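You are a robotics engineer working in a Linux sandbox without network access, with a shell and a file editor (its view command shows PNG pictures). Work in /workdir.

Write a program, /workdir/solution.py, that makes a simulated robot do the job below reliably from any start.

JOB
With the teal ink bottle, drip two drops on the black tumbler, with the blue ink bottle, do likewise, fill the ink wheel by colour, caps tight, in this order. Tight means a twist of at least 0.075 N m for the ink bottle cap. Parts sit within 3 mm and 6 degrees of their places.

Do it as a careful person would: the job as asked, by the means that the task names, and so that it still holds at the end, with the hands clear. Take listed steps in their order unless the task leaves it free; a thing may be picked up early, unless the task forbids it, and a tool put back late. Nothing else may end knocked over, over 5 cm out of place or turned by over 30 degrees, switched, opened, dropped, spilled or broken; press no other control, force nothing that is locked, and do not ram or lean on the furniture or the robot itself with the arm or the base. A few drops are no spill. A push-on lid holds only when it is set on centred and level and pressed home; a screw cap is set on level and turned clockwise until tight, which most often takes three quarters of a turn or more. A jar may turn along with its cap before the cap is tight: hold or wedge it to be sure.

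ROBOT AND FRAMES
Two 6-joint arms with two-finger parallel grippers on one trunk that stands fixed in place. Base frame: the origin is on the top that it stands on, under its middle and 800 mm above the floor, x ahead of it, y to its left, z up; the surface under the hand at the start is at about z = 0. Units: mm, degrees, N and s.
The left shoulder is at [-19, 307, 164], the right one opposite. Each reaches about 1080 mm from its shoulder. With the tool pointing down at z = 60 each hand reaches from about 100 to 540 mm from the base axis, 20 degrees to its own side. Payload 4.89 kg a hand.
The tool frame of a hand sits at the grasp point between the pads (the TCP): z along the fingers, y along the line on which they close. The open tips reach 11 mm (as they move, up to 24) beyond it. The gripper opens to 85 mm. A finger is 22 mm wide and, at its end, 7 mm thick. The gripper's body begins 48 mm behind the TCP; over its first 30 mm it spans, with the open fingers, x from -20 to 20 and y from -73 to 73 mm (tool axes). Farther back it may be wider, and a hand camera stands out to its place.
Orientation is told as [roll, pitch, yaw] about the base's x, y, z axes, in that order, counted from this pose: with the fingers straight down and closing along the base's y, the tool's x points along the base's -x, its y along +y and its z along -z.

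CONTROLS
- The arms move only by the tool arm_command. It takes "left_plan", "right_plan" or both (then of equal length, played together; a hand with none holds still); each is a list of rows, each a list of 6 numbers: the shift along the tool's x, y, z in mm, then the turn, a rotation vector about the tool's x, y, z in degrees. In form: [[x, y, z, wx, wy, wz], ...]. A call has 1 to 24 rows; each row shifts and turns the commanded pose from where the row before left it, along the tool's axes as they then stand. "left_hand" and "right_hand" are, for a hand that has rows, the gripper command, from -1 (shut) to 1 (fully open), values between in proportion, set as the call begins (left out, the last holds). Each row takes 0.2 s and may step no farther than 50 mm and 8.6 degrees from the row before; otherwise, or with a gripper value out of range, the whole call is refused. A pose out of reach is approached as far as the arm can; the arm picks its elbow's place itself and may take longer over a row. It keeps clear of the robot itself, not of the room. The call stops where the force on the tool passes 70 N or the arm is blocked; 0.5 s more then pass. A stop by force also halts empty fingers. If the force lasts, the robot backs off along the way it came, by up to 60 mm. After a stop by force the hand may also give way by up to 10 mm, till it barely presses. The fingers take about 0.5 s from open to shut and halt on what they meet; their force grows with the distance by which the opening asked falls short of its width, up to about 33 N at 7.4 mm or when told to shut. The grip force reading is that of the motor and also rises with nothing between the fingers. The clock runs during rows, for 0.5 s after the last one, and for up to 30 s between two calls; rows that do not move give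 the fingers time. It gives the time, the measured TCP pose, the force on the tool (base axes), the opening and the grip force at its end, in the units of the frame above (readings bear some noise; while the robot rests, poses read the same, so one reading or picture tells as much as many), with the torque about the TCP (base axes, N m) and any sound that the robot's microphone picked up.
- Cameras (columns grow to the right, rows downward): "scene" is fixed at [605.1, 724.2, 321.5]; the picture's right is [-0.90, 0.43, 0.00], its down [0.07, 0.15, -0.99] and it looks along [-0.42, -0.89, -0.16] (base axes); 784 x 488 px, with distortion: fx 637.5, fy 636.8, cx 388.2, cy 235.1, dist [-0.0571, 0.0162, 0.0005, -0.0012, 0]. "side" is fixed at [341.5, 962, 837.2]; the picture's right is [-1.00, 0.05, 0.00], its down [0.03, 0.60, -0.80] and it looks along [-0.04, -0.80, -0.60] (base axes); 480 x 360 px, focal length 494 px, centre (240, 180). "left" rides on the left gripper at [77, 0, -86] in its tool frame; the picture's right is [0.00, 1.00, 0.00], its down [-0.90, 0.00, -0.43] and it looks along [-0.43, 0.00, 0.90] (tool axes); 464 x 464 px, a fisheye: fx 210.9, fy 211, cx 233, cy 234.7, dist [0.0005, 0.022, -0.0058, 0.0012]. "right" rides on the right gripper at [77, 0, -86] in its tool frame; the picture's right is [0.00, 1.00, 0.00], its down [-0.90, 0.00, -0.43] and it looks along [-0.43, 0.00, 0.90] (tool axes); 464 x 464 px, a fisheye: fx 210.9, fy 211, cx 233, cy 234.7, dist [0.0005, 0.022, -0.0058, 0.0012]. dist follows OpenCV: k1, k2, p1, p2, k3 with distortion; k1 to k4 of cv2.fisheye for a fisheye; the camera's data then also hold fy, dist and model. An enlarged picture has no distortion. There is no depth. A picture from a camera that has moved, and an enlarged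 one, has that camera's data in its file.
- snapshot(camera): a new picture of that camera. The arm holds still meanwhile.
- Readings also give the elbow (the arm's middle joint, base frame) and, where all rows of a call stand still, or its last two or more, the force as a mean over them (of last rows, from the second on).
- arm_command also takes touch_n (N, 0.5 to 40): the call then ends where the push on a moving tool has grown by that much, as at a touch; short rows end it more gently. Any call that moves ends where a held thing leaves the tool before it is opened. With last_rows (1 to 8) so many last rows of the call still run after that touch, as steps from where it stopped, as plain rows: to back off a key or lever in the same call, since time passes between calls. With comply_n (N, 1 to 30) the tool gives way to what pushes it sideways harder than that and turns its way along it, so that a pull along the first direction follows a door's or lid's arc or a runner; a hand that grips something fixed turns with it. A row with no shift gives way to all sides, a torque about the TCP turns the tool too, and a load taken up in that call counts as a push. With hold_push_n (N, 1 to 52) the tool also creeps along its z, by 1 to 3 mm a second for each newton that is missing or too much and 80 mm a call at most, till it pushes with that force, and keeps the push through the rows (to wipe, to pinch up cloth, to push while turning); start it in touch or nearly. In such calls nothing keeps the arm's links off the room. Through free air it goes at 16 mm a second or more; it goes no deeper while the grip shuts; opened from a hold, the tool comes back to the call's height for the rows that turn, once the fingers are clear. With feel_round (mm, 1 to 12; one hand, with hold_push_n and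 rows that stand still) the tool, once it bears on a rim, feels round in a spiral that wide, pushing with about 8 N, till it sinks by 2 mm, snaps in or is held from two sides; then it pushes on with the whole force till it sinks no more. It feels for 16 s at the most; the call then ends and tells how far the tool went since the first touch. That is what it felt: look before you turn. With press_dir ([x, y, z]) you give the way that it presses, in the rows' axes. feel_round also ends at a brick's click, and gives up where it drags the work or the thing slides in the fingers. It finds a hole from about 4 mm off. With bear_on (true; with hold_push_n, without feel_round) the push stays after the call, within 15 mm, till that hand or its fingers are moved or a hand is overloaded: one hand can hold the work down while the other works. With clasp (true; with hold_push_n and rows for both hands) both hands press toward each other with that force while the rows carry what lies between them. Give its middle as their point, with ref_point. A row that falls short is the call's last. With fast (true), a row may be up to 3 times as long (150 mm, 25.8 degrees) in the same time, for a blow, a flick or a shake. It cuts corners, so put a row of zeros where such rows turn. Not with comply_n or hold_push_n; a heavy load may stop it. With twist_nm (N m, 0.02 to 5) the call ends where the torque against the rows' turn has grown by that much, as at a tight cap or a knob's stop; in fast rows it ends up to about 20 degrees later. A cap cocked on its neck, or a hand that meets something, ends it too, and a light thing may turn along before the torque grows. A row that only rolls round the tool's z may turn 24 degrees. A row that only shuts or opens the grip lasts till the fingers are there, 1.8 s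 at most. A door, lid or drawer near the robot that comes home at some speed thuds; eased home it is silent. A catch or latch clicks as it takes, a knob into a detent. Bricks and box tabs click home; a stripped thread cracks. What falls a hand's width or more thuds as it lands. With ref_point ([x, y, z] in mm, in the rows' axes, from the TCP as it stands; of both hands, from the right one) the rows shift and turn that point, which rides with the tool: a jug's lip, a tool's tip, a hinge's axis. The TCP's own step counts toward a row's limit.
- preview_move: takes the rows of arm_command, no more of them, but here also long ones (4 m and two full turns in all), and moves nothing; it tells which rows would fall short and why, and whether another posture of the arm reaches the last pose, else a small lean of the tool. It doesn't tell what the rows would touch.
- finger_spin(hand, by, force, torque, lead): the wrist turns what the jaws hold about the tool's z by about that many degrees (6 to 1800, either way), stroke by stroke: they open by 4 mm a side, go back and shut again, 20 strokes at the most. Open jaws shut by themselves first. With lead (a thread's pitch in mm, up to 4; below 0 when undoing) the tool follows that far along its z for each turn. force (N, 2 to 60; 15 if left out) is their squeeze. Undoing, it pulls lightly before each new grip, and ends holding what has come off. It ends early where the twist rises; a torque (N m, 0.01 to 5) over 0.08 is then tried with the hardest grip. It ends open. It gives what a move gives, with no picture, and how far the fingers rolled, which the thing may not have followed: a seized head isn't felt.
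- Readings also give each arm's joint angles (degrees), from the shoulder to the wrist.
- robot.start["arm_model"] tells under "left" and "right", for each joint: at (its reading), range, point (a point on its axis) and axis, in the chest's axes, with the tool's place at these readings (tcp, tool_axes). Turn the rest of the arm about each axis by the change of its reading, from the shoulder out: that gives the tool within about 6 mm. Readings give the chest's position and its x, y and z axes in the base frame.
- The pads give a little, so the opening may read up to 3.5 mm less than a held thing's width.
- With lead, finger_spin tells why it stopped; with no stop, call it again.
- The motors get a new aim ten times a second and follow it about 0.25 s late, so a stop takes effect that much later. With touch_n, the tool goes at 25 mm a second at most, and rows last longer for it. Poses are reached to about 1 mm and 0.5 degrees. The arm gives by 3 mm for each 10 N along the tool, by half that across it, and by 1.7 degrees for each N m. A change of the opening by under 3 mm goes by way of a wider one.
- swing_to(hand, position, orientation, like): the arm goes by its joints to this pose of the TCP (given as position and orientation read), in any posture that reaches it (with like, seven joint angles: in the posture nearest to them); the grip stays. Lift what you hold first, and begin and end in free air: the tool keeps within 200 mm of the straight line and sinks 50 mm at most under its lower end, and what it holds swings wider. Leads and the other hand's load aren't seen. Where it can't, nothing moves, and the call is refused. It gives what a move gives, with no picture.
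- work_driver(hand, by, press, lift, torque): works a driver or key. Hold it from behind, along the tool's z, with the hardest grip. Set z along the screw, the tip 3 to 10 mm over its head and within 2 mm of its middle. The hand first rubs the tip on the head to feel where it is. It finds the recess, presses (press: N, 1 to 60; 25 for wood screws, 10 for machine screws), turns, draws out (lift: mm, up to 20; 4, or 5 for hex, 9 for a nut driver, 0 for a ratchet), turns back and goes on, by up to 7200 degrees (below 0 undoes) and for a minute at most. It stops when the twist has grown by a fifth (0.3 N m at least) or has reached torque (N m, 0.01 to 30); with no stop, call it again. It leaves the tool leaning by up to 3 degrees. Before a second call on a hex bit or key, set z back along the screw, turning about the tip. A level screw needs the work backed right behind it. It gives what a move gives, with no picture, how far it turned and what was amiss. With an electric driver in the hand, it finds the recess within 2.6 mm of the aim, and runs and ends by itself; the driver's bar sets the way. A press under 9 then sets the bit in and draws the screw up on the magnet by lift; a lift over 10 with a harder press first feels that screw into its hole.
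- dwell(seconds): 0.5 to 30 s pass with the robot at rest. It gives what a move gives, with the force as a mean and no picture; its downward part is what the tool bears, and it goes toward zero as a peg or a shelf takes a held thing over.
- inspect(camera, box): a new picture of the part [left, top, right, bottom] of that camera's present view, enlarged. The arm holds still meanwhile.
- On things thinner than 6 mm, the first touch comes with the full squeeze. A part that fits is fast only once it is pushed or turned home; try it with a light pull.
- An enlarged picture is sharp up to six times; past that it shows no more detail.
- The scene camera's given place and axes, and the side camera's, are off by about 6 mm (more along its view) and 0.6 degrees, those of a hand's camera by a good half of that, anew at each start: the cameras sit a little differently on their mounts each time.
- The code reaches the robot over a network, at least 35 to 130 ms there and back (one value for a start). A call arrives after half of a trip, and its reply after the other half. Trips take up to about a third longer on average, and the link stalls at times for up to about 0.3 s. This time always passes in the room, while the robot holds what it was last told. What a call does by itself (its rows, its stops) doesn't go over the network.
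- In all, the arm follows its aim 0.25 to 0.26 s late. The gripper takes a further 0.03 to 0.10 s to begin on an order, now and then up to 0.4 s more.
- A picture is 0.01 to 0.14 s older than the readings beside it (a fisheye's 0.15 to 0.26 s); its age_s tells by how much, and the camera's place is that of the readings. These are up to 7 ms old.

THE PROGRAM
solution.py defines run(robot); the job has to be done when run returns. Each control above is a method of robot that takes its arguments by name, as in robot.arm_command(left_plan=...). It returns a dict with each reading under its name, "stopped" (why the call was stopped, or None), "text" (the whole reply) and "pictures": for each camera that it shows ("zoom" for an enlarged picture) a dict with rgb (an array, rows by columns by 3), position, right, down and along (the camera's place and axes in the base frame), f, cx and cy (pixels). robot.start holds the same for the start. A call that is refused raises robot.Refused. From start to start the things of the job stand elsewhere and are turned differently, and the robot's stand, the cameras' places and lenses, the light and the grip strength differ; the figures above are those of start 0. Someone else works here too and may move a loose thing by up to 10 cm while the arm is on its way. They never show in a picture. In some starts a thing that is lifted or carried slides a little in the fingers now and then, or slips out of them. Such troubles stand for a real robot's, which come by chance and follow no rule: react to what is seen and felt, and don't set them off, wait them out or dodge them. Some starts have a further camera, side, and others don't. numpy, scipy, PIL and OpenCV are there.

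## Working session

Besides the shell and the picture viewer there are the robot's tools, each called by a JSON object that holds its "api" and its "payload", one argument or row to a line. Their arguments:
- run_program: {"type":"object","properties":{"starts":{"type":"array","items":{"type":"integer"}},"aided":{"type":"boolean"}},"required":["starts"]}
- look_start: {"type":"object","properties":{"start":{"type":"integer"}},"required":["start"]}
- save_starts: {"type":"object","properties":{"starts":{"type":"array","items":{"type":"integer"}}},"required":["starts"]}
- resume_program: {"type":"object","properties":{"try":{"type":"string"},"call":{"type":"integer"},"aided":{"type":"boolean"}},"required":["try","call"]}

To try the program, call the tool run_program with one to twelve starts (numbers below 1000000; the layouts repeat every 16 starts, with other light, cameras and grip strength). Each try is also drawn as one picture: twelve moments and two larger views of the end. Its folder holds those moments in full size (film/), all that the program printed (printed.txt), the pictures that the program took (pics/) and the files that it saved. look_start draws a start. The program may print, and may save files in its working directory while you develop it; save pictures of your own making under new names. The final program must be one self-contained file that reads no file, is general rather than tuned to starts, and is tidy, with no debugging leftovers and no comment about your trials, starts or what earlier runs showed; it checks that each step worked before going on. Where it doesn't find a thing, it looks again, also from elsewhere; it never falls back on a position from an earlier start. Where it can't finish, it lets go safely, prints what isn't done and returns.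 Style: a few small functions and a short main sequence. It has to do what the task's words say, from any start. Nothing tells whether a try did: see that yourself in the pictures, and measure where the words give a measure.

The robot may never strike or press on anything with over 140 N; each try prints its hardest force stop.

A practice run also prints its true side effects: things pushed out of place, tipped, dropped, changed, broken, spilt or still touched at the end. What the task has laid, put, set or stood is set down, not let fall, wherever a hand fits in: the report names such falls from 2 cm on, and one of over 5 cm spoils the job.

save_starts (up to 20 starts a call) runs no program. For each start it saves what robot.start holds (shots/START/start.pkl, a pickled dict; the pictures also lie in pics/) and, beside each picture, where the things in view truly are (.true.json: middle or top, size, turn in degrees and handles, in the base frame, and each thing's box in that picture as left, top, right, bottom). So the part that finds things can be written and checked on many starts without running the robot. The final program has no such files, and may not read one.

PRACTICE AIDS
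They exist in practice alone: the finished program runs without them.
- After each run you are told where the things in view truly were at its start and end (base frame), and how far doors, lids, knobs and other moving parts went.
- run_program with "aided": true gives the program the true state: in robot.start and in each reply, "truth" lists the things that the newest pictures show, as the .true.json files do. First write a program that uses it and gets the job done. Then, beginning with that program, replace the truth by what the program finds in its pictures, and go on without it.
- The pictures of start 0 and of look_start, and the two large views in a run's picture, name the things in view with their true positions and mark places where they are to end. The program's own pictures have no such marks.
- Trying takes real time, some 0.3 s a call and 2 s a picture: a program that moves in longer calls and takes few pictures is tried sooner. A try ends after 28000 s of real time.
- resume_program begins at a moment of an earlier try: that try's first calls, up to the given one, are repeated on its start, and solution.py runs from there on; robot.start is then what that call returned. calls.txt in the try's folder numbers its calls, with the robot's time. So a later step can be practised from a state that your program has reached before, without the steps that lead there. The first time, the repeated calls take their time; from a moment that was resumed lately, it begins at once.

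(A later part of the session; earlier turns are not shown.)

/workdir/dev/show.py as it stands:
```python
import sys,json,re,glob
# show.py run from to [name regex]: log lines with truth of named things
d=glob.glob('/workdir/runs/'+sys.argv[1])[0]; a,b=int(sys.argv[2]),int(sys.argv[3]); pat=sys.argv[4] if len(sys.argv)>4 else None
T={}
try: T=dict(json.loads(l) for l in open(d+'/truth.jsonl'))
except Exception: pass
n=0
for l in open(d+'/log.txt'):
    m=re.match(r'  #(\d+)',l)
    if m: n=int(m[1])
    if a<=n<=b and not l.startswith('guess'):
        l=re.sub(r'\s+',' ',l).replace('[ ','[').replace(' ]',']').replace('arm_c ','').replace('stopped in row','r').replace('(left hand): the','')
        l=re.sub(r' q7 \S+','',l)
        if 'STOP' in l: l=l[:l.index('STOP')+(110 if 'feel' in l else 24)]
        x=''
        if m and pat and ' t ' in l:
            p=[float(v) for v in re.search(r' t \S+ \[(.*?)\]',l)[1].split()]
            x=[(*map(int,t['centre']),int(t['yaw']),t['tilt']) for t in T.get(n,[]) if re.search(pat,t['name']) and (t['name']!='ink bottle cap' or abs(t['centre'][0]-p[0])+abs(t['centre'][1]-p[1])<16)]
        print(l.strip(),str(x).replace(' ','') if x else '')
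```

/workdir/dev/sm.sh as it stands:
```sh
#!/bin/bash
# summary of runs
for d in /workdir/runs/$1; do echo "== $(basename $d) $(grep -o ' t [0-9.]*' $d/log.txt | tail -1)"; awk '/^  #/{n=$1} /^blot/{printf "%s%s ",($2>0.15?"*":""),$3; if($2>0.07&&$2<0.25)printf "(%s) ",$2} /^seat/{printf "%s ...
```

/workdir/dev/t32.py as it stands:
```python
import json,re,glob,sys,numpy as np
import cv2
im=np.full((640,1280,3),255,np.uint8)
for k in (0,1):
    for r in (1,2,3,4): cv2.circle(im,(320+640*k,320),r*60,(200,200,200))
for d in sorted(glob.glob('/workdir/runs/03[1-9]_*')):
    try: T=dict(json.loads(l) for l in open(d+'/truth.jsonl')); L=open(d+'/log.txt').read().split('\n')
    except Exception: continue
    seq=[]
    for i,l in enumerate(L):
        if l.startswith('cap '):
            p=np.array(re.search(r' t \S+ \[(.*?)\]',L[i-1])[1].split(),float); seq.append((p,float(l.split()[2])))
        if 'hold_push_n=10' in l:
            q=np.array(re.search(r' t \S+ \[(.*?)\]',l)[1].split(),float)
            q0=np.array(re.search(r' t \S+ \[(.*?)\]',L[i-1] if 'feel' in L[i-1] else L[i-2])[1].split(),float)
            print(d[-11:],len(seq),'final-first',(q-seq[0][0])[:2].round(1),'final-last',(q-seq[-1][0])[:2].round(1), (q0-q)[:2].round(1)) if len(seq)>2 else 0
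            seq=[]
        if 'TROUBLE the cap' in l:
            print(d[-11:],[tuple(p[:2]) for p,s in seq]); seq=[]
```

{"api": "run_program", "payload": {
  "starts": [45,61,67,76,50,57,62,63],
  "aided": true
}}

```text
start 45: the program ran to its end; ended at 688 s after 423 calls; force stops 0; side effects: none; picture: runs/039_start45/film.png
truly, at the start (base frame, mm): teal ink bottle middle [208.0, -203.0, 43.0], turned -69.0 degrees; black tumbler middle [350.0, 135.0, 96.0], turned 0.0 degrees; blue ink bottle middle [245.0, -273.0, 43.0], turned 71.0 degrees; red ink bottle middle [285.0, -165.0, 43.0], turned 113.0 degrees; orange ink bottle middle [264.0, -219.0, 43.0], turned -79.0 degrees; yellow ink bottle middle [294.0, -274.0, 43.0], turned -92.0 degrees; green ink bottle middle [422.0, -329.0, 43.0], turned 163.0 degrees; purple ink bottle middle [217.0, -331.0, 43.0], turned -67.0 degrees; pink ink bottle middle [176.0, -394.0, 43.0], turned 95.0 degrees; white ink bottle middle [194.0, -87.0, 43.0], turned -57.0 degrees; ink bottle cap middle [158.0, -179.0, 17.0], turned -87.0 degrees; ink bottle cap middle [162.0, -233.0, 17.0], turned -90.0 degrees; alcohol spray bottle trigger middle [649.0, -550.0, 180.0], turned to -0.0 degrees (shut 0.0, open 20.0); white tumbler middle [675.0, -439.0, 285.0], turned -90.0 degrees; pink foam arm middle [675.0, -435.0, 175.0], turned -90.0 degrees; heat gun switch middle [368.0, -563.0, 49.0], slid to 0.0 (shut 0.0, open 16.0)
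truly, at the end (base frame, mm): teal ink bottle middle [471.0, -221.0, 55.0], turned -73.0 degrees; black tumbler middle [350.0, 134.0, 96.0], turned 0.0 degrees; blue ink bottle middle [446.0, -251.0, 55.0], turned 107.0 degrees; red ink bottle middle [374.0, -165.0, 55.0], turned 148.0 degrees; orange ink bottle middle [408.0, -145.0, 55.0], turned -80.0 degrees; yellow ink bottle middle [446.0, -152.0, 55.0], turned -106.0 degrees; green ink bottle middle [470.0, -182.0, 55.0], turned 90.0 degrees; purple ink bottle middle [407.0, -257.0, 55.0], turned -36.0 degrees; pink ink bottle middle [374.0, -238.0, 55.0], turned -150.0 degrees; white ink bottle middle [360.0, -201.0, 55.0], turned -150.0 degrees; ink bottle cap middle [471.0, -221.0, 85.0], turned 60.0 degrees; ink bottle cap middle [446.0, -251.0, 85.0], turned 126.0 degrees; ink bottle cap middle [360.0, -201.0, 85.0], turned -150.0 degrees; ink bottle cap middle [374.0, -165.0, 85.0], turned 148.0 degrees; ink bottle cap middle [374.0, -238.0, 85.0], turned -150.0 degrees; ink bottle cap middle [408.0, -145.0, 85.0], turned -80.0 degrees
truly, parts that move: alcohol spray bottle trigger turns from 0 (shut) to 20 (open) degrees: -0 at the start, -0 to -0 on the way, -0 at the end; heat gun switch slides from 0 (shut) to 16 (open) mm: 0 at the start, 0 to 0 on the way, 0 at the end; drive socket turns from 0 (shut) to 360 (open) degrees: 375.7 at the start, 375.7 to 3891.2 on the way, 3891.2 at the end
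Done.

start 61: the program ran to its end; ended at 639 s after 382 calls; force stops 0; side effects: none; picture: runs/039_start61/film.png
truly, at the start (base frame, mm): teal ink bottle middle [208.0, -203.0, 43.0], turned -69.0 degrees; black tumbler middle [350.0, 135.0, 96.0], turned 0.0 degrees; blue ink bottle middle [245.0, -273.0, 43.0], turned 71.0 degrees; red ink bottle middle [285.0, -165.0, 43.0], turned 113.0 degrees; orange ink bottle middle [264.0, -219.0, 43.0], turned -79.0 degrees; yellow ink bottle middle [294.0, -274.0, 43.0], turned -92.0 degrees; green ink bottle middle [422.0, -329.0, 43.0], turned 163.0 degrees; purple ink bottle middle [217.0, -331.0, 43.0], turned -67.0 degrees; pink ink bottle middle [176.0, -394.0, 43.0], turned 95.0 degrees; white ink bottle middle [194.0, -87.0, 43.0], turned -57.0 degrees; ink bottle cap middle [158.0, -179.0, 17.0], turned -87.0 degrees; ink bottle cap middle [162.0, -233.0, 17.0], turned -90.0 degrees; lid middle [535.0, -180.0, 83.0], turned -65.0 degrees; dial middle [550.0, -120.0, 48.0], turned to 0.0 degrees (shut 0.0, open 355.0); ink bottle cap middle [299.0, -397.0, 73.0], turned -106.0 degrees; kitchen timer middle [550.0, -120.0, 17.0], turned -90.0 degrees
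truly, at the end (base frame, mm): teal ink bottle middle [471.0, -221.0, 55.0], turned -74.0 degrees; black tumbler middle [350.0, 134.0, 96.0], turned 3.0 degrees; blue ink bottle middle [446.0, -251.0, 55.0], turned 116.0 degrees; red ink bottle middle [374.0, -165.0, 55.0], turned 150.0 degrees; orange ink bottle middle [408.0, -145.0, 55.0], turned -84.0 degrees; yellow ink bottle middle [446.0, -152.0, 55.0], turned -108.0 degrees; green ink bottle middle [471.0, -182.0, 55.0], turned 89.0 degrees; purple ink bottle middle [408.0, -257.0, 55.0], turned -38.0 degrees; pink ink bottle middle [374.0, -237.0, 55.0], turned -150.0 degrees; white ink bottle middle [360.0, -201.0, 55.0], turned -150.0 degrees; ink bottle cap middle [471.0, -221.0, 85.0], turned 62.0 degrees; ink bottle cap middle [446.0, -251.0, 85.0], turned 142.0 degrees; ink bottle cap middle [360.0, -201.0, 85.0], turned -150.0 degrees; ink bottle cap middle [374.0, -237.0, 85.0], turned -150.0 degrees; ink bottle cap middle [374.0, -165.0, 85.0], turned 150.0 degrees; ink bottle cap middle [408.0, -257.0, 85.0], turned -38.0 degrees
truly, parts that move: dial turns from 0 (shut) to 355 (open) degrees: 0 at the start, 0 to 0 on the way, 0 at the end; drive socket turns from 0 (shut) to 360 (open) degrees: 364.7 at the start, 364.7 to 3566.8 on the way, 3566.8 at the end
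Done.

start 67: the program ran to its end; ended at 802 s after 493 calls; force stops 0; side effects: none; picture: runs/039_start67/film.png
truly, at the start (base frame, mm): teal ink bottle middle [211.0, -201.0, 43.0], turned -71.0 degrees; black tumbler middle [350.0, 135.0, 96.0], turned 0.0 degrees; blue ink bottle middle [229.0, -267.0, 43.0], turned 103.0 degrees; red ink bottle middle [285.0, -148.0, 43.0], turned -112.0 degrees; orange ink bottle middle [380.0, -323.0, 43.0], turned -82.0 degrees; yellow ink bottle middle [302.0, -270.0, 43.0], turned -87.0 degrees; green ink bottle middle [256.0, -326.0, 43.0], turned -86.0 degrees; purple ink bottle middle [201.0, -318.0, 43.0], turned -85.0 degrees; pink ink bottle middle [186.0, -387.0, 43.0], turned -52.0 degrees; white ink bottle middle [183.0, -105.0, 43.0], turned -110.0 degrees; ink bottle cap middle [162.0, -175.0, 17.0], turned -90.0 degrees; ink bottle cap middle [162.0, -243.0, 17.0], turned -93.0 degrees; ink bottle cap middle [201.0, -318.0, 73.0], turned -85.0 degrees; ink bottle cap middle [256.0, -326.0, 73.0], turned -86.0 degrees; ink bottle cap middle [186.0, -387.0, 73.0], turned -52.0 degrees; ink bottle cap middle [302.0, -270.0, 73.0], turned -87.0 degrees
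truly, at the end (base frame, mm): teal ink bottle middle [470.0, -221.0, 55.0], turned -52.0 degrees; black tumbler middle [350.0, 134.0, 96.0], turned 180.0 degrees; blue ink bottle middle [445.0, -251.0, 55.0], turned 123.0 degrees; red ink bottle middle [373.0, -164.0, 55.0], turned -92.0 degrees; orange ink bottle middle [408.0, -145.0, 55.0], turned -63.0 degrees; yellow ink bottle middle [446.0, -152.0, 55.0], turned -90.0 degrees; green ink bottle middle [471.0, -182.0, 55.0], turned -139.0 degrees; purple ink bottle middle [406.0, -257.0, 55.0], turned -89.0 degrees; pink ink bottle middle [373.0, -238.0, 55.0], turned 57.0 degrees; white ink bottle middle [360.0, -201.0, 55.0], turned -105.0 degrees; ink bottle cap middle [445.0, -251.0, 85.0], turned 138.0 degrees; ink bottle cap middle [470.0, -221.0, 85.0], turned 52.0 degrees; ink bottle cap middle [360.0, -201.0, 85.0], turned -105.0 degrees; ink bottle cap middle [373.0, -164.0, 85.0], turned -92.0 degrees; ink bottle cap middle [373.0, -238.0, 85.0], turned 57.0 degrees; ink bottle cap middle [406.0, -257.0, 85.0], turned -89.0 degrees
truly, parts that move: drive socket turns from 0 (shut) to 360 (open) degrees: 563.5 at the start, 563.5 to 5709.1 on the way, 5709.1 at the end
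Trouble: stopped in row 8 (left hand): the held thing left the tool; the commanded pose is now the measured one
Done.

start 76: the program ran to its end; ended at 889 s after 510 calls; force stops 0; side effects: none; picture: runs/039_start76/film.png
truly, at the start (base frame, mm): teal ink bottle middle [215.0, -200.0, 43.0], turned -72.0 degrees; black tumbler middle [350.0, 135.0, 96.0], turned 0.0 degrees; blue ink bottle middle [206.0, -254.0, 43.0], turned -70.0 degrees; red ink bottle middle [297.0, -142.0, 43.0], turned -142.0 degrees; orange ink bottle middle [274.0, -198.0, 43.0], turned -85.0 degrees; yellow ink bottle middle [345.0, -324.0, 43.0], turned -14.0 degrees; green ink bottle middle [290.0, -264.0, 43.0], turned -96.0 degrees; purple ink bottle middle [207.0, -316.0, 43.0], turned -89.0 degrees; pink ink bottle middle [238.0, -409.0, 13.0], turned -93.0 degrees; white ink bottle middle [232.0, -142.0, 43.0], turned -84.0 degrees; ink bottle cap middle [167.0, -173.0, 17.0], turned -91.0 degrees; ink bottle cap middle [157.0, -229.0, 17.0], turned -90.0 degrees; white tumbler middle [675.0, -439.0, 285.0], turned -90.0 degrees; pink foam arm middle [675.0, -435.0, 175.0], turned -90.0 degrees; lid middle [535.0, -180.0, 83.0], turned -65.0 degrees; alcohol spray bottle trigger middle [649.0, -550.0, 180.0], turned to -0.0 degrees (shut 0.0, open 20.0)
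truly, at the end (base frame, mm): teal ink bottle middle [472.0, -221.0, 55.0], turned -159.0 degrees; black tumbler middle [350.0, 134.0, 96.0], turned 0.0 degrees; blue ink bottle middle [447.0, -251.0, 55.0], turned -45.0 degrees; red ink bottle middle [374.0, -165.0, 55.0], turned -136.0 degrees; orange ink bottle middle [408.0, -146.0, 55.0], turned -90.0 degrees; yellow ink bottle middle [445.0, -152.0, 55.0], turned -91.0 degrees; green ink bottle middle [471.0, -181.0, 55.0], turned -92.0 degrees; purple ink bottle middle [409.0, -258.0, 55.0], turned -116.0 degrees; pink ink bottle middle [375.0, -239.0, 55.0], turned 28.0 degrees; white ink bottle middle [361.0, -202.0, 55.0], turned -52.0 degrees; ink bottle cap middle [472.0, -221.0, 85.0], turned 179.0 degrees; ink bottle cap middle [447.0, -251.0, 85.0], turned 159.0 degrees; ink bottle cap middle [361.0, -202.0, 85.0], turned -52.0 degrees; ink bottle cap middle [375.0, -239.0, 85.0], turned 28.0 degrees; ink bottle cap middle [374.0, -165.0, 85.0], turned -136.0 degrees; ink bottle cap middle [409.0, -258.0, 85.0], turned -116.0 degrees
truly, parts that move: alcohol spray bottle trigger turns from 0 (shut) to 20 (open) degrees: -0 at the start, -0 to -0 on the way, -0 at the end; drive socket turns from 0 (shut) to 360 (open) degrees: 597.7 at the start, 597.7 to 7470.8 on the way, 7470.8 at the end; dial turns from 0 (shut) to 355 (open) degrees: 0 at the start, 0 to 0 on the way, 0 at the end
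Trouble: stopped in row 8 (left hand): the held thing left the tool; the commanded pose is now the measured one
Trouble: the cap does not go on its neck
Done.

start 50: the program ran to its end; ended at 656 s after 396 calls; force stops 0; side effects: none; picture: runs/039_start50/film.png
truly, at the start (base frame, mm): teal ink bottle middle [223.0, -201.0, 43.0], turned -82.0 degrees; black tumbler middle [350.0, 135.0, 96.0], turned 0.0 degrees; blue ink bottle middle [211.0, -258.0, 43.0], turned -70.0 degrees; red ink bottle middle [275.0, -173.0, 43.0], turned 78.0 degrees; orange ink bottle middle [363.0, -347.0, 43.0], turned -89.0 degrees; yellow ink bottle middle [297.0, -229.0, 43.0], turned -81.0 degrees; green ink bottle middle [283.0, -277.0, 43.0], turned -88.0 degrees; purple ink bottle middle [184.0, -313.0, 43.0], turned -62.0 degrees; pink ink bottle middle [234.0, -380.0, 43.0], turned 95.0 degrees; white ink bottle middle [187.0, -99.0, 43.0], turned -85.0 degrees; ink bottle cap middle [180.0, -166.0, 17.0], turned -101.0 degrees; ink bottle cap middle [162.0, -233.0, 17.0], turned -90.0 degrees; ink bottle cap middle [184.0, -313.0, 73.0], turned -62.0 degrees; ink bottle cap middle [234.0, -380.0, 73.0], turned 95.0 degrees; ink bottle cap middle [283.0, -277.0, 73.0], turned -88.0 degrees; ink bottle cap middle [299.0, -397.0, 73.0], turned -106.0 degrees
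truly, at the end (base frame, mm): teal ink bottle middle [470.0, -222.0, 55.0], turned -180.0 degrees; black tumbler middle [350.0, 134.0, 96.0], turned -180.0 degrees; blue ink bottle middle [444.0, -252.0, 55.0], turned -44.0 degrees; red ink bottle middle [373.0, -165.0, 55.0], turned 105.0 degrees; orange ink bottle middle [407.0, -146.0, 55.0], turned -118.0 degrees; yellow ink bottle middle [445.0, -153.0, 55.0], turned -91.0 degrees; green ink bottle middle [470.0, -183.0, 55.0], turned -177.0 degrees; purple ink bottle middle [406.0, -258.0, 55.0], turned -103.0 degrees; pink ink bottle middle [372.0, -238.0, 55.0], turned -152.0 degrees; white ink bottle middle [358.0, -202.0, 55.0], turned -91.0 degrees; ink bottle cap middle [470.0, -222.0, 85.0], turned 47.0 degrees; ink bottle cap middle [444.0, -252.0, 85.0], turned 138.0 degrees; ink bottle cap middle [358.0, -202.0, 85.0], turned -91.0 degrees; ink bottle cap middle [372.0, -238.0, 85.0], turned -152.0 degrees; ink bottle cap middle [373.0, -165.0, 85.0], turned 105.0 degrees; ink bottle cap middle [406.0, -258.0, 85.0], turned -103.0 degrees
truly, parts that move: drive socket turns from 0 (shut) to 360 (open) degrees: 332 at the start, 332 to 3452.2 on the way, 3452.2 at the end; dial turns from 0 (shut) to 355 (open) degrees: 0 at the start, 0 to 0 on the way, 0 at the end
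Done.

start 57: the program ran to its end; ended at 608 s after 376 calls; force stops 0; side effects: none; picture: runs/039_start57/film.png
truly, at the start (base frame, mm): teal ink bottle middle [211.0, -204.0, 43.0], turned -61.0 degrees; black tumbler middle [350.0, 135.0, 96.0], turned 0.0 degrees; blue ink bottle middle [215.0, -275.0, 43.0], turned -69.0 degrees; red ink bottle middle [297.0, -177.0, 43.0], turned -90.0 degrees; orange ink bottle middle [276.0, -232.0, 43.0], turned -65.0 degrees; yellow ink bottle middle [277.0, -287.0, 43.0], turned -32.0 degrees; green ink bottle middle [361.0, -341.0, 43.0], turned -106.0 degrees; purple ink bottle middle [179.0, -327.0, 43.0], turned 2.0 degrees; pink ink bottle middle [244.0, -352.0, 43.0], turned 79.0 degrees; white ink bottle middle [240.0, -142.0, 43.0], turned -88.0 degrees; ink bottle cap middle [159.0, -187.0, 17.0], turned -80.0 degrees; ink bottle cap middle [166.0, -252.0, 17.0], turned -89.0 degrees; ink bottle cap middle [299.0, -397.0, 73.0], turned -106.0 degrees; ink bottle cap middle [244.0, -352.0, 73.0], turned 79.0 degrees; ink bottle cap middle [361.0, -341.0, 73.0], turned -106.0 degrees; ink bottle cap middle [277.0, -287.0, 73.0], turned -32.0 degrees
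truly, at the end (base frame, mm): teal ink bottle middle [471.0, -221.0, 55.0], turned -144.0 degrees; black tumbler middle [350.0, 134.0, 96.0], turned -180.0 degrees; blue ink bottle middle [446.0, -251.0, 55.0], turned -45.0 degrees; red ink bottle middle [374.0, -164.0, 55.0], turned -59.0 degrees; orange ink bottle middle [408.0, -145.0, 55.0], turned -63.0 degrees; yellow ink bottle middle [446.0, -152.0, 55.0], turned -49.0 degrees; green ink bottle middle [471.0, -182.0, 55.0], turned -53.0 degrees; purple ink bottle middle [408.0, -257.0, 55.0], turned -21.0 degrees; pink ink bottle middle [374.0, -238.0, 55.0], turned 88.0 degrees; white ink bottle middle [361.0, -201.0, 55.0], turned -89.0 degrees; ink bottle cap middle [471.0, -221.0, 85.0], turned 80.0 degrees; ink bottle cap middle [446.0, -251.0, 85.0], turned 140.0 degrees; ink bottle cap middle [361.0, -201.0, 85.0], turned -89.0 degrees; ink bottle cap middle [374.0, -164.0, 85.0], turned -59.0 degrees; ink bottle cap middle [374.0, -238.0, 85.0], turned 88.0 degrees; ink bottle cap middle [408.0, -145.0, 85.0], turned -63.0 degrees
truly, parts that move: drive socket turns from 0 (shut) to 360 (open) degrees: 337.9 at the start, 337.9 to 3448 on the way, 3448 at the end; dial turns from 0 (shut) to 355 (open) degrees: 0 at the start, 0 to 0 on the way, 0 at the end
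Done.

start 62: the program ran to its end; ended at 671 s after 395 calls; force stops 0; side effects: none; picture: runs/039_start62/film.png
truly, at the start (base frame, mm): teal ink bottle middle [216.0, -198.0, 43.0], turned -72.0 degrees; black tumbler middle [350.0, 135.0, 96.0], turned 0.0 degrees; blue ink bottle middle [213.0, -272.0, 43.0], turned -67.0 degrees; red ink bottle middle [290.0, -178.0, 43.0], turned -104.0 degrees; orange ink bottle middle [384.0, -341.0, 43.0], turned -95.0 degrees; yellow ink bottle middle [293.0, -271.0, 43.0], turned -122.0 degrees; green ink bottle middle [272.0, -333.0, 43.0], turned 30.0 degrees; purple ink bottle middle [216.0, -327.0, 43.0], turned 5.0 degrees; pink ink bottle middle [221.0, -404.0, 43.0], turned 8.0 degrees; white ink bottle middle [215.0, -146.0, 43.0], turned -102.0 degrees; ink bottle cap middle [167.0, -171.0, 17.0], turned -91.0 degrees; ink bottle cap middle [163.0, -250.0, 17.0], turned -86.0 degrees; alcohol spray bottle trigger middle [649.0, -550.0, 180.0], turned to -0.0 degrees (shut 0.0, open 20.0); white tumbler middle [675.0, -439.0, 285.0], turned -90.0 degrees; pink foam arm middle [675.0, -435.0, 175.0], turned -90.0 degrees; lid middle [535.0, -180.0, 83.0], turned -65.0 degrees
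truly, at the end (base frame, mm): teal ink bottle middle [471.0, -221.0, 55.0], turned -160.0 degrees; black tumbler middle [350.0, 134.0, 96.0], turned 0.0 degrees; blue ink bottle middle [446.0, -251.0, 55.0], turned -44.0 degrees; red ink bottle middle [374.0, -165.0, 55.0], turned -75.0 degrees; orange ink bottle middle [408.0, -145.0, 55.0], turned -31.0 degrees; yellow ink bottle middle [447.0, -152.0, 55.0], turned -119.0 degrees; green ink bottle middle [472.0, -182.0, 55.0], turned 5.0 degrees; purple ink bottle middle [408.0, -257.0, 55.0], turned 8.0 degrees; pink ink bottle middle [374.0, -237.0, 55.0], turned 14.0 degrees; white ink bottle middle [361.0, -201.0, 55.0], turned -90.0 degrees; ink bottle cap middle [471.0, -221.0, 85.0], turned -178.0 degrees; ink bottle cap middle [446.0, -251.0, 85.0], turned 170.0 degrees; ink bottle cap middle [361.0, -201.0, 85.0], turned -90.0 degrees; ink bottle cap middle [374.0, -237.0, 85.0], turned 14.0 degrees; ink bottle cap middle [374.0, -165.0, 85.0], turned -75.0 degrees; ink bottle cap middle [408.0, -257.0, 85.0], turned 8.0 degrees
truly, parts that move: alcohol spray bottle trigger turns from 0 (shut) to 20 (open) degrees: -0 at the start, -0 to -0 on the way, -0 at the end; heat gun switch slides from 0 (shut) to 16 (open) mm: 0 at the start, 0 to 0 on the way, 0 at the end; drive socket turns from 0 (shut) to 360 (open) degrees: 342.1 at the start, 342.1 to 7085.5 on the way, 7085.5 at the end
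Trouble: the cap does not go on its neck
Done.

start 63: the program ran to its end; ended at 397 s after 230 calls; force stops 0; side effects: none; picture: runs/039_start63/film.png
truly, at the start (base frame, mm): teal ink bottle middle [220.0, -217.0, 43.0], turned 179.0 degrees; black tumbler middle [350.0, 135.0, 96.0], turned 0.0 degrees; blue ink bottle middle [174.0, -298.0, 43.0], turned -103.0 degrees; red ink bottle middle [300.0, -164.0, 43.0], turned -71.0 degrees; orange ink bottle middle [293.0, -225.0, 43.0], turned -48.0 degrees; yellow ink bottle middle [348.0, -321.0, 43.0], turned -98.0 degrees; green ink bottle middle [297.0, -340.0, 43.0], turned -109.0 degrees; purple ink bottle middle [246.0, -305.0, 43.0], turned 79.0 degrees; pink ink bottle middle [221.0, -362.0, 43.0], turned 148.0 degrees; white ink bottle middle [207.0, -160.0, 43.0], turned -71.0 degrees; ink bottle cap middle [162.0, -175.0, 17.0], turned -90.0 degrees; ink bottle cap middle [150.0, -234.0, 17.0], turned -84.0 degrees; ink bottle cap middle [246.0, -305.0, 73.0], turned 79.0 degrees; ink bottle cap middle [221.0, -362.0, 73.0], turned 148.0 degrees; ink bottle cap middle [297.0, -340.0, 73.0], turned -109.0 degrees; ink bottle cap middle [299.0, -397.0, 73.0], turned -106.0 degrees
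truly, at the end (base frame, mm): teal ink bottle middle [125.0, 14.0, 43.0], turned 89.0 degrees; black tumbler middle [350.0, 134.0, 96.0], turned 180.0 degrees; blue ink bottle middle [175.0, -353.0, 14.0], turned 173.0 degrees; red ink bottle middle [300.0, -164.0, 43.0], turned -71.0 degrees; orange ink bottle middle [293.0, -225.0, 43.0], turned -48.0 degrees; yellow ink bottle middle [348.0, -321.0, 43.0], turned -98.0 degrees; green ink bottle middle [297.0, -340.0, 43.0], turned -109.0 degrees; purple ink bottle middle [246.0, -305.0, 43.0], turned 79.0 degrees; pink ink bottle middle [221.0, -362.0, 43.0], turned 148.0 degrees; white ink bottle middle [207.0, -160.0, 43.0], turned -71.0 degrees; ink bottle cap middle [162.0, -175.0, 17.0], turned -90.0 degrees; ink bottle cap middle [150.0, -234.0, 17.0], turned -84.0 degrees; lid middle [535.0, -255.0, 83.0], turned -92.0 degrees; green foam arm middle [675.0, -326.0, 175.0], turned -90.0 degrees; glitter jar middle [535.0, -255.0, 43.0], turned -92.0 degrees; lid middle [535.0, -180.0, 83.0], turned -65.0 degrees
truly, parts that move: drive socket turns from 0 (shut) to 360 (open) degrees: 331.7 at the start, 331.7 to 5633 on the way, 5633 at the end
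Trouble: a thing has slipped in the fingers
Trouble: something is in the way of the fingers
Trouble: something is in the way of the fingers
Trouble: row 1 steps farther than a row can; nothing moved
Not done: dripping the blue ink, seating the red bottle, seating the orange bottle, seating the yellow bottle, seating the green bottle, seating the teal bottle, seating the blue bottle, seating the purple bottle, seating the pink bottle, seating the white bottle, tightening the red cap, tightening the orange cap, tightening the yellow cap, tightening the green cap, tightening the teal cap, tightening the blue cap, tightening the purple cap, tightening the pink cap, tightening the white cap
```

```bash
cd /workdir; dev/sm.sh '039_*' | grep -v '^$' | sed -E 's/ T[a-z]{2}:-?[01]//g; s/ [a-z]{2}:-?[01]\b//g; s/CAP//g' | cut -c1-260; python3 dev/t32.py | sed 's/np.float64//g' | grep ^039 | tr -d '()' | cut -c1-330; grep -n TROUBLE runs/039_start63/log.txt | cut -c1-50;  python3 dev/show.py 039_start63 150 230 'blue ink' | grep -v -E 'inspect|colour|snap|hand=85|w 8[45]' | cut -c1-170 
```

```text
== 039_start45  t 688.0
7.1 6.7 *9.6 11.9 12.1 *14.9 7.0 7.4 *9.7 12.1 12.1 *14.7 t:11 b:17 b:11 
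== 039_start50  t 656.5
7.8 7.5 *10.7 *13.9 5.3 5.1 7.3 8.1 *10.1 *13.7 re:11 pi:11 t:16 t:16 t:16 t:10 b:16 b:10 
== 039_start57  t 608.3
*8.4 12.0 12.5 *15.5 8.5 8.6 *11.9 *15.6 t:10 b:10 
== 039_start61  t 639.0
*8.1 *12.1 8.2 7.5 *11.8 *16.1 te:11 t:10 b:3 
== 039_start62  t 670.9
*6.0 9.8 10.3 *13.5 *6.2 9.7 9.5 *14.0 t:17 t:11 
   #263 the cap does not go on its neck
t:16 t:10 b:10 
== 039_start63  t 397.3
3.5 3.8 5.2 5.2 7.9 8.0 *9.9 11.7 11.6 *14.9 
   #119 a thing has slipped in the fingers
   #178 something is in the way of the fingers
   #205 something is in the way of the fingers
   #227 row 1 steps farther than a row can; nothing moved
== 039_start67  t 802.3
   #68 stopped in row 8 (left hand): the held thing left the tool; the comman
*4.3 8.2 8.4 10.8 10.8 *12.6 6.2 6.0 6.8 *8.7 10.4 10.3 *12.5 t:16 t:16 t:16 t:16 t:16 t:10 b:16 b:17 b:10 
== 039_start76  t 889.2
7.9 7.0 *11.9 *16.1 *10.9 12.1 11.9 *15.5 bl:6 re:10 
   #289 stopped in row 8 (left hand): the held thing left the tool; the comman
pi:0 t:10 
   #371 the cap does not go on its neck
t:11 b:17 b:11 
039_start50 4 final-first [1.3 0.9] final-last [-1.1 -0.3] [-0.9 -0.4]
039_start62 [470.5, -221.5, 470.3, -220.1]
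039_start67 6 final-first [-0.2 -3.5] final-last [-1.8 -2.2] [-0.3 -0.5]
039_start67 3 final-first [ 2.1 -2.6] final-last [ 1.7 -1. ] [0.3 0.3]
039_start76 [471.4, -218.7]
193:TROUBLE a thing has slipped in the fingers
318:TROUBLE something is in the way of the fingers
395:TROUBLE something is in the way of the fingers
467:TROUBLE row 1 steps farther than a row can; no
locate open blue 0.46 [172.74 -309.51 14.2] [172.97 -311.77 14.2] [0.03 -1. -0.] 
#174 plan=24 hand=42.4 t 273.7 [175.2 -340.1 188.2] [0.1 -20. -88.] F [0. 0.3 -0.8] M 0.01 w 42.7 g 0.1 [(175,-353,14,173,91)]
#175 plan=4 hand=42.4 t 275.1 [175.1 -340.9 116.9] [0.1 -19.9 -88.] F [-0.2 0. 0.] M 0.02 w 42.7 g 0.0 [(175,-353,14,173,91)]
#176 plan=4 t 276.6 [172. -338.4 58.5] [0.1 -19.9 -88.] F [-0.1 -0.7 -0.6] M 0.0 w 42.7 g 0.1 [(175,-353,14,173,91)]
#177 plan=2 t 277.6 [173.9 -338.8 56.7] [0.1 -19.9 -88.] F [0.2 0.2 -0.2] M 0.0 w 42.7 g 0.0 [(175,-353,14,173,91)]
#178 plan=7 touch_n=5 t 278.6 [174. -339.5 51.6] [0.1 -19.9 -88.] F [0.3 -0.8 -0.3] M 0.02 w 42.7 g 0.0 [(175,-353,14,173,91)]
TROUBLE something is in the way of the fingers 
#179 plan=1 hand=49.7 t 279.6 [174.1 -339.5 51.6] [0.1 -19.9 -88.] F [0.3 -0.5 -1.1] M 0.02 w 49.7 g 0.1 [(175,-353,14,173,91)]
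#180 plan=7 t 281.6 [172.6 -344.5 218.3] [0.1 -19.9 -88.] F [0.1 -0.8 0.] M -0.01 w 49.7 g 0.2 [(175,-353,14,173,91)]
survey wheel 0.54 [415.81 -199.44 20.] 
wheel 0.68 [415.34 -200.46 20.] [1.05 1.09 1.1 1.1 0. 1.13 1.02 1.06 1.1] 
locate open blue 0.46 [172.97 -311.77 14.2] [172.71 -309.94 14.2] [0.03 -1. -0.] 
#201 plan=24 hand=42.4 t 337.9 [174. -334.9 186.8] [-0.1 -19.7 -88.1] F [0.4 0.4 0.4] M 0.02 w 42.5 g 0.2 [(175,-353,14,173,91)]
#202 plan=4 hand=42.4 t 339.2 [175.7 -333.7 116.3] [-0.1 -19.7 -88.] F [0.7 0.4 -0.3] M -0.01 w 42.5 g 0.1 [(175,-353,14,173,91)]
#203 plan=4 t 340.7 [171.1 -339.3 54.4] [-0.1 -19.7 -87.9] F [0.1 0.4 0.3] M 0.01 w 42.5 g 0.1 [(175,-353,14,173,91)]
#204 plan=2 t 341.7 [173.8 -338.3 57.3] [-0.2 -19.7 -87.9] F [0.1 0.7 0.2] M 0.04 w 42.5 g 0.0 [(175,-353,14,173,91)]
#205 plan=7 touch_n=5 t 342.7 [173.9 -338.5 52.2] [-0.1 -19.7 -88.] F [0.2 0.1 0.3] M -0.02 w 42.5 g 0.0 [(175,-353,14,173,91)]
TROUBLE something is in the way of the fingers 
#206 plan=1 hand=49.5 t 343.7 [173.9 -338.5 52.1] [-0.1 -19.7 -88.] F [0.1 -0.5 0.8] M -0.01 w 50.1 g 0.0 [(175,-353,14,173,91)]
#207 plan=7 t 345.7 [169.6 -338.4 220.6] [0.2 -20.3 -88.1] F [-0.1 -0.5 0.3] M 0.0 w 50.1 g 0.0 [(175,-353,14,173,91)]
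survey wheel 0.51 [415.54 -201.53 20.] 
wheel 0.66 [414.97 -200.56 20.01] [1.03 1.07 1.1 1.1 0. 1.14 1.03 1.06 1.09] 
TROUBLE row 1 steps farther than a row can; nothing moved 
```

```bash
cd /workdir && python3 dev/show.py 039_start63 218 230 | cut -c1-150; python3 dev/show.py 039_start63 117 121 'blue ink'| cut -c1-170; for a in "039_start62 261 264" "039_start76 368 372"; do python3 dev/show.py $a 'cap|teal ink' | cut -c1-250; done; grep -h 'feel_round' runs/03[1-9]*/log.txt | grep 'w 2[012]' | grep -E ' (89|90)\.[0-9]?\]' | sed -E 's/.*STOP stopped in row . \(left hand\)://' | cut -c1-60 | sed -E 's/[0-9.]+/N/g' | sort | uniq -c; grep -h feel_round runs/039_start62/log.txt runs/039_start76/log.txt | cut -c150-420
```

```text
#218 snapshot 
#219 plan=6 hand=85.0 t 366.5 [379.5 134. 259.5] [0.3 0. -179.9] F [0. 0. 0.9] M -0.02 w 84.9 g 0.1 
#220 snapshot 
survey wheel 0.51 [415.54 -201.53 20.] 
#221 plan=9 t 371.1 [336.1 -199.5 199.3] [-0.4 0.1 -179.9] F [-0.6 -0.9 0.9] M -0.04 w 84.9 g 0.1 
#222 inspect 
wheel 0.66 [414.97 -200.56 20.01] [1.03 1.07 1.1 1.1 0. 1.14 1.03 1.06 1.09] 
#223 plan=24 t 390.3 [464.4 -304.3 197.5] [0.1 0.2 -3.6] F [-0.5 -0.5 0.7] M -0.04 w 84.9 g 0.0 
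#224 plan=11 t 392.7 [507.4 -339.1 197.9] [-0.4 0.2 55.] F [-0.2 0. 0.8] M 0.02 w 84.9 g 0.1 
#225 inspect 
colour [500.04 -377.85 14.2] 0.21 [503.03 -385.33 14.2] [0. 0. 0. 0. 0. 0. 0. 0. 0. 1.] capped [-0.26 -0.97 -0.] 
#226 plan=3 t 394.6 [508.3 -339.2 197.2] [-0.4 0.2 58.8] F [0.2 0.3 0.6] M -0.01 w 84.9 g 0.1 
#227 inspect 
colour [500.01 -377.94 14.2] 0.21 [500.67 -382.73 14.2] [0. 0. 0. 0. 0. 0. 0. 0. 0. 1.] capped [-0.22 -0.97 -0.] 
TROUBLE row 1 steps farther than a row can; nothing moved 
#228 plan=1 hand=85.0 t 396.5 [508.2 -339.2 197.4] [-0.5 0.2 58.8] F [0.8 0.2 -0.1] M 0.0 w 84.9 g 0.0 
#229 plan=4 t 397.3 [507.2 -338.8 202.4] [-0.6 0.3 59.3] F [0.8 -0.6 -0.8] M 0.04 w 84.9 g 0.1 
#117 plan=9 touch_n=5 t 179.8 [176.1 -298.5 80.9] [0. 0. -20.1] F [-0.5 -1.4 0.7] M -0.01 w 35.4 g 0.1 [(174,-298,43,-103,0)]
#118 plan=1 hand=0.0 t 181.0 [176. -298.4 81.] [0. 0. -20.1] F [-0.2 -0.2 0.9] M 0.0 w 14.7 g 19.9 [(174,-298,43,-103,0)]
#119 plan=6 t 182.8 [175. -298.1 186.9] [0. 0. -20.1] F [0.2 -0.2 1.1] M 0.0 w 0.0 g 16.0 {'heard': 'thud'} [(175,-364,20,-134,82)]
TROUBLE a thing has slipped in the fingers 
#120 plan=1 hand=7.0 t 183.8 [174.9 -298.2 187.8] [0. 0. -20.1] F [-0.2 0.1 0.7] M 0.03 w 8.0 g 0.0 [(175,-353,14,173,91)]
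#121 plan=4 t 185.2 [174.3 -298.1 220.6] [0. 0. -20.1] F [-0.2 0.2 -0.1] M 0.0 w 8.0 g 0.1 [(175,-353,14,173,91)]
#261 plan=4 t 414.6 [470. -219.9 134.5] [0.1 0.1 90.4] F [0.1 -0.1 -0.3] M 0.0 w 20.7 g 36.1 [(470,-220,55,-161,0),(470,-221,125,54,0)]
#262 plan=11 touch_n=3 t 416.8 [470.3 -220.1 105.3] [0.1 0.1 90.4] F [-0.3 0.4 0.4] M -0.04 w 20.7 g 35.6 STOP r 8  force on the t [(470,-220,55,-161,0),(470,-221,96,54,0)]
cap teal 10.8 
#263 plan=2 hold_push_n=8 feel_round=3.5 t 433.9 [472.3 -220.2 105.3] [0.3 0.2 90.] F [-1.8 -1.1 9.] M 0.01 w 20.7 g 35.6 {'the left tool went since the first touch': [1.6, 0.0, 0.2]} [(471,-220,55,-159,1),(472,-221,96,54,0)]
TROUBLE the cap does not go on its neck 
#264 plan=6 t 435.6 [472.3 -219. 214.9] [-0.3 -0.4 90.5] F [0.1 0.2 -0.5] M 0.0 w 20.7 g 35.9 [(470,-220,55,-160,0),(472,-220,205,54,1)]
#368 plan=2 t 617.0 [470.4 -218.2 132.9] [0. 0.2 90.1] F [-0.4 -0.4 -0.3] M -0.03 w 22.1 g 42.0 [(470,-220,55,-158,0),(470,-220,125,40,0)]
#369 plan=2 t 618.0 [469.3 -218.7 133.8] [-0.1 0.2 90.1] F [-0.4 -0.1 -0.1] M 0.01 w 22.1 g 41.8 [(470,-220,55,-158,0),(469,-221,125,40,0)]
#370 plan=11 touch_n=3 t 620.2 [471.4 -218.7 104.] [0. 0.2 90.1] F [-0.3 0.4 -0.1] M 0.0 w 22.1 g 41.5 STOP r 8  force on the t [(470,-220,55,-158,0),(472,-221,96,40,0)]
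cap teal 10.5 
#371 plan=2 hold_push_n=8 feel_round=3.5 t 637.3 [470.8 -217.6 103.7] [-0.1 0.7 90.] F [-0.5 -1. 6.3] M 0.03 w 22.1 g 42.2 {'the left tool went since the first touch': [-0.7, 1.0, 0.0]} [(470,-220,55,-156,1),(471,-220,96,40,0)]
TROUBLE the cap does not go on its neck 
#372 plan=6 t 639.1 [469.8 -218.3 217.5] [0.1 -0.3 90.] F [-0.6 -1.1 -1.] M -0.02 w 22.1 g 41.5 [(470,-220,55,-156,0),(470,-220,209,40,1)]
      5   #N arm_c plan=N hold_push_n=N feel_round=N t N [ N
     42  it sank and bears again, or is held from two sides; the com
the left tool went since the first touch': [1.6, 0.0, 0.2]}
P stopped in row 2 (left hand): it sank and bears again, or is held from two sides; the commanded pose is now the measured one {'the left tool went since the first touch': [0.9, -2.3, -7.5]}
OP stopped in row 2 (left hand): it sank and bears again, or is held from two sides; the commanded pose is now the measured one {'the left tool went since the first touch': [-0.4, 3.0, -7.5]}
eft tool went since the first touch': [0.6, -0.5, -1.9]}
the left tool went since the first touch': [-0.7, 1.0, 0.0]}
 stopped in row 2 (left hand): it sank and bears again, or is held from two sides; the commanded pose is now the measured one {'the left tool went since the first touch': [-2.2, -3.1, -7.5]}
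 stopped in row 2 (left hand): it sank and bears again, or is held from two sides; the commanded pose is now the measured one {'the left tool went since the first touch': [2.2, 2.8, -7.9]}
```

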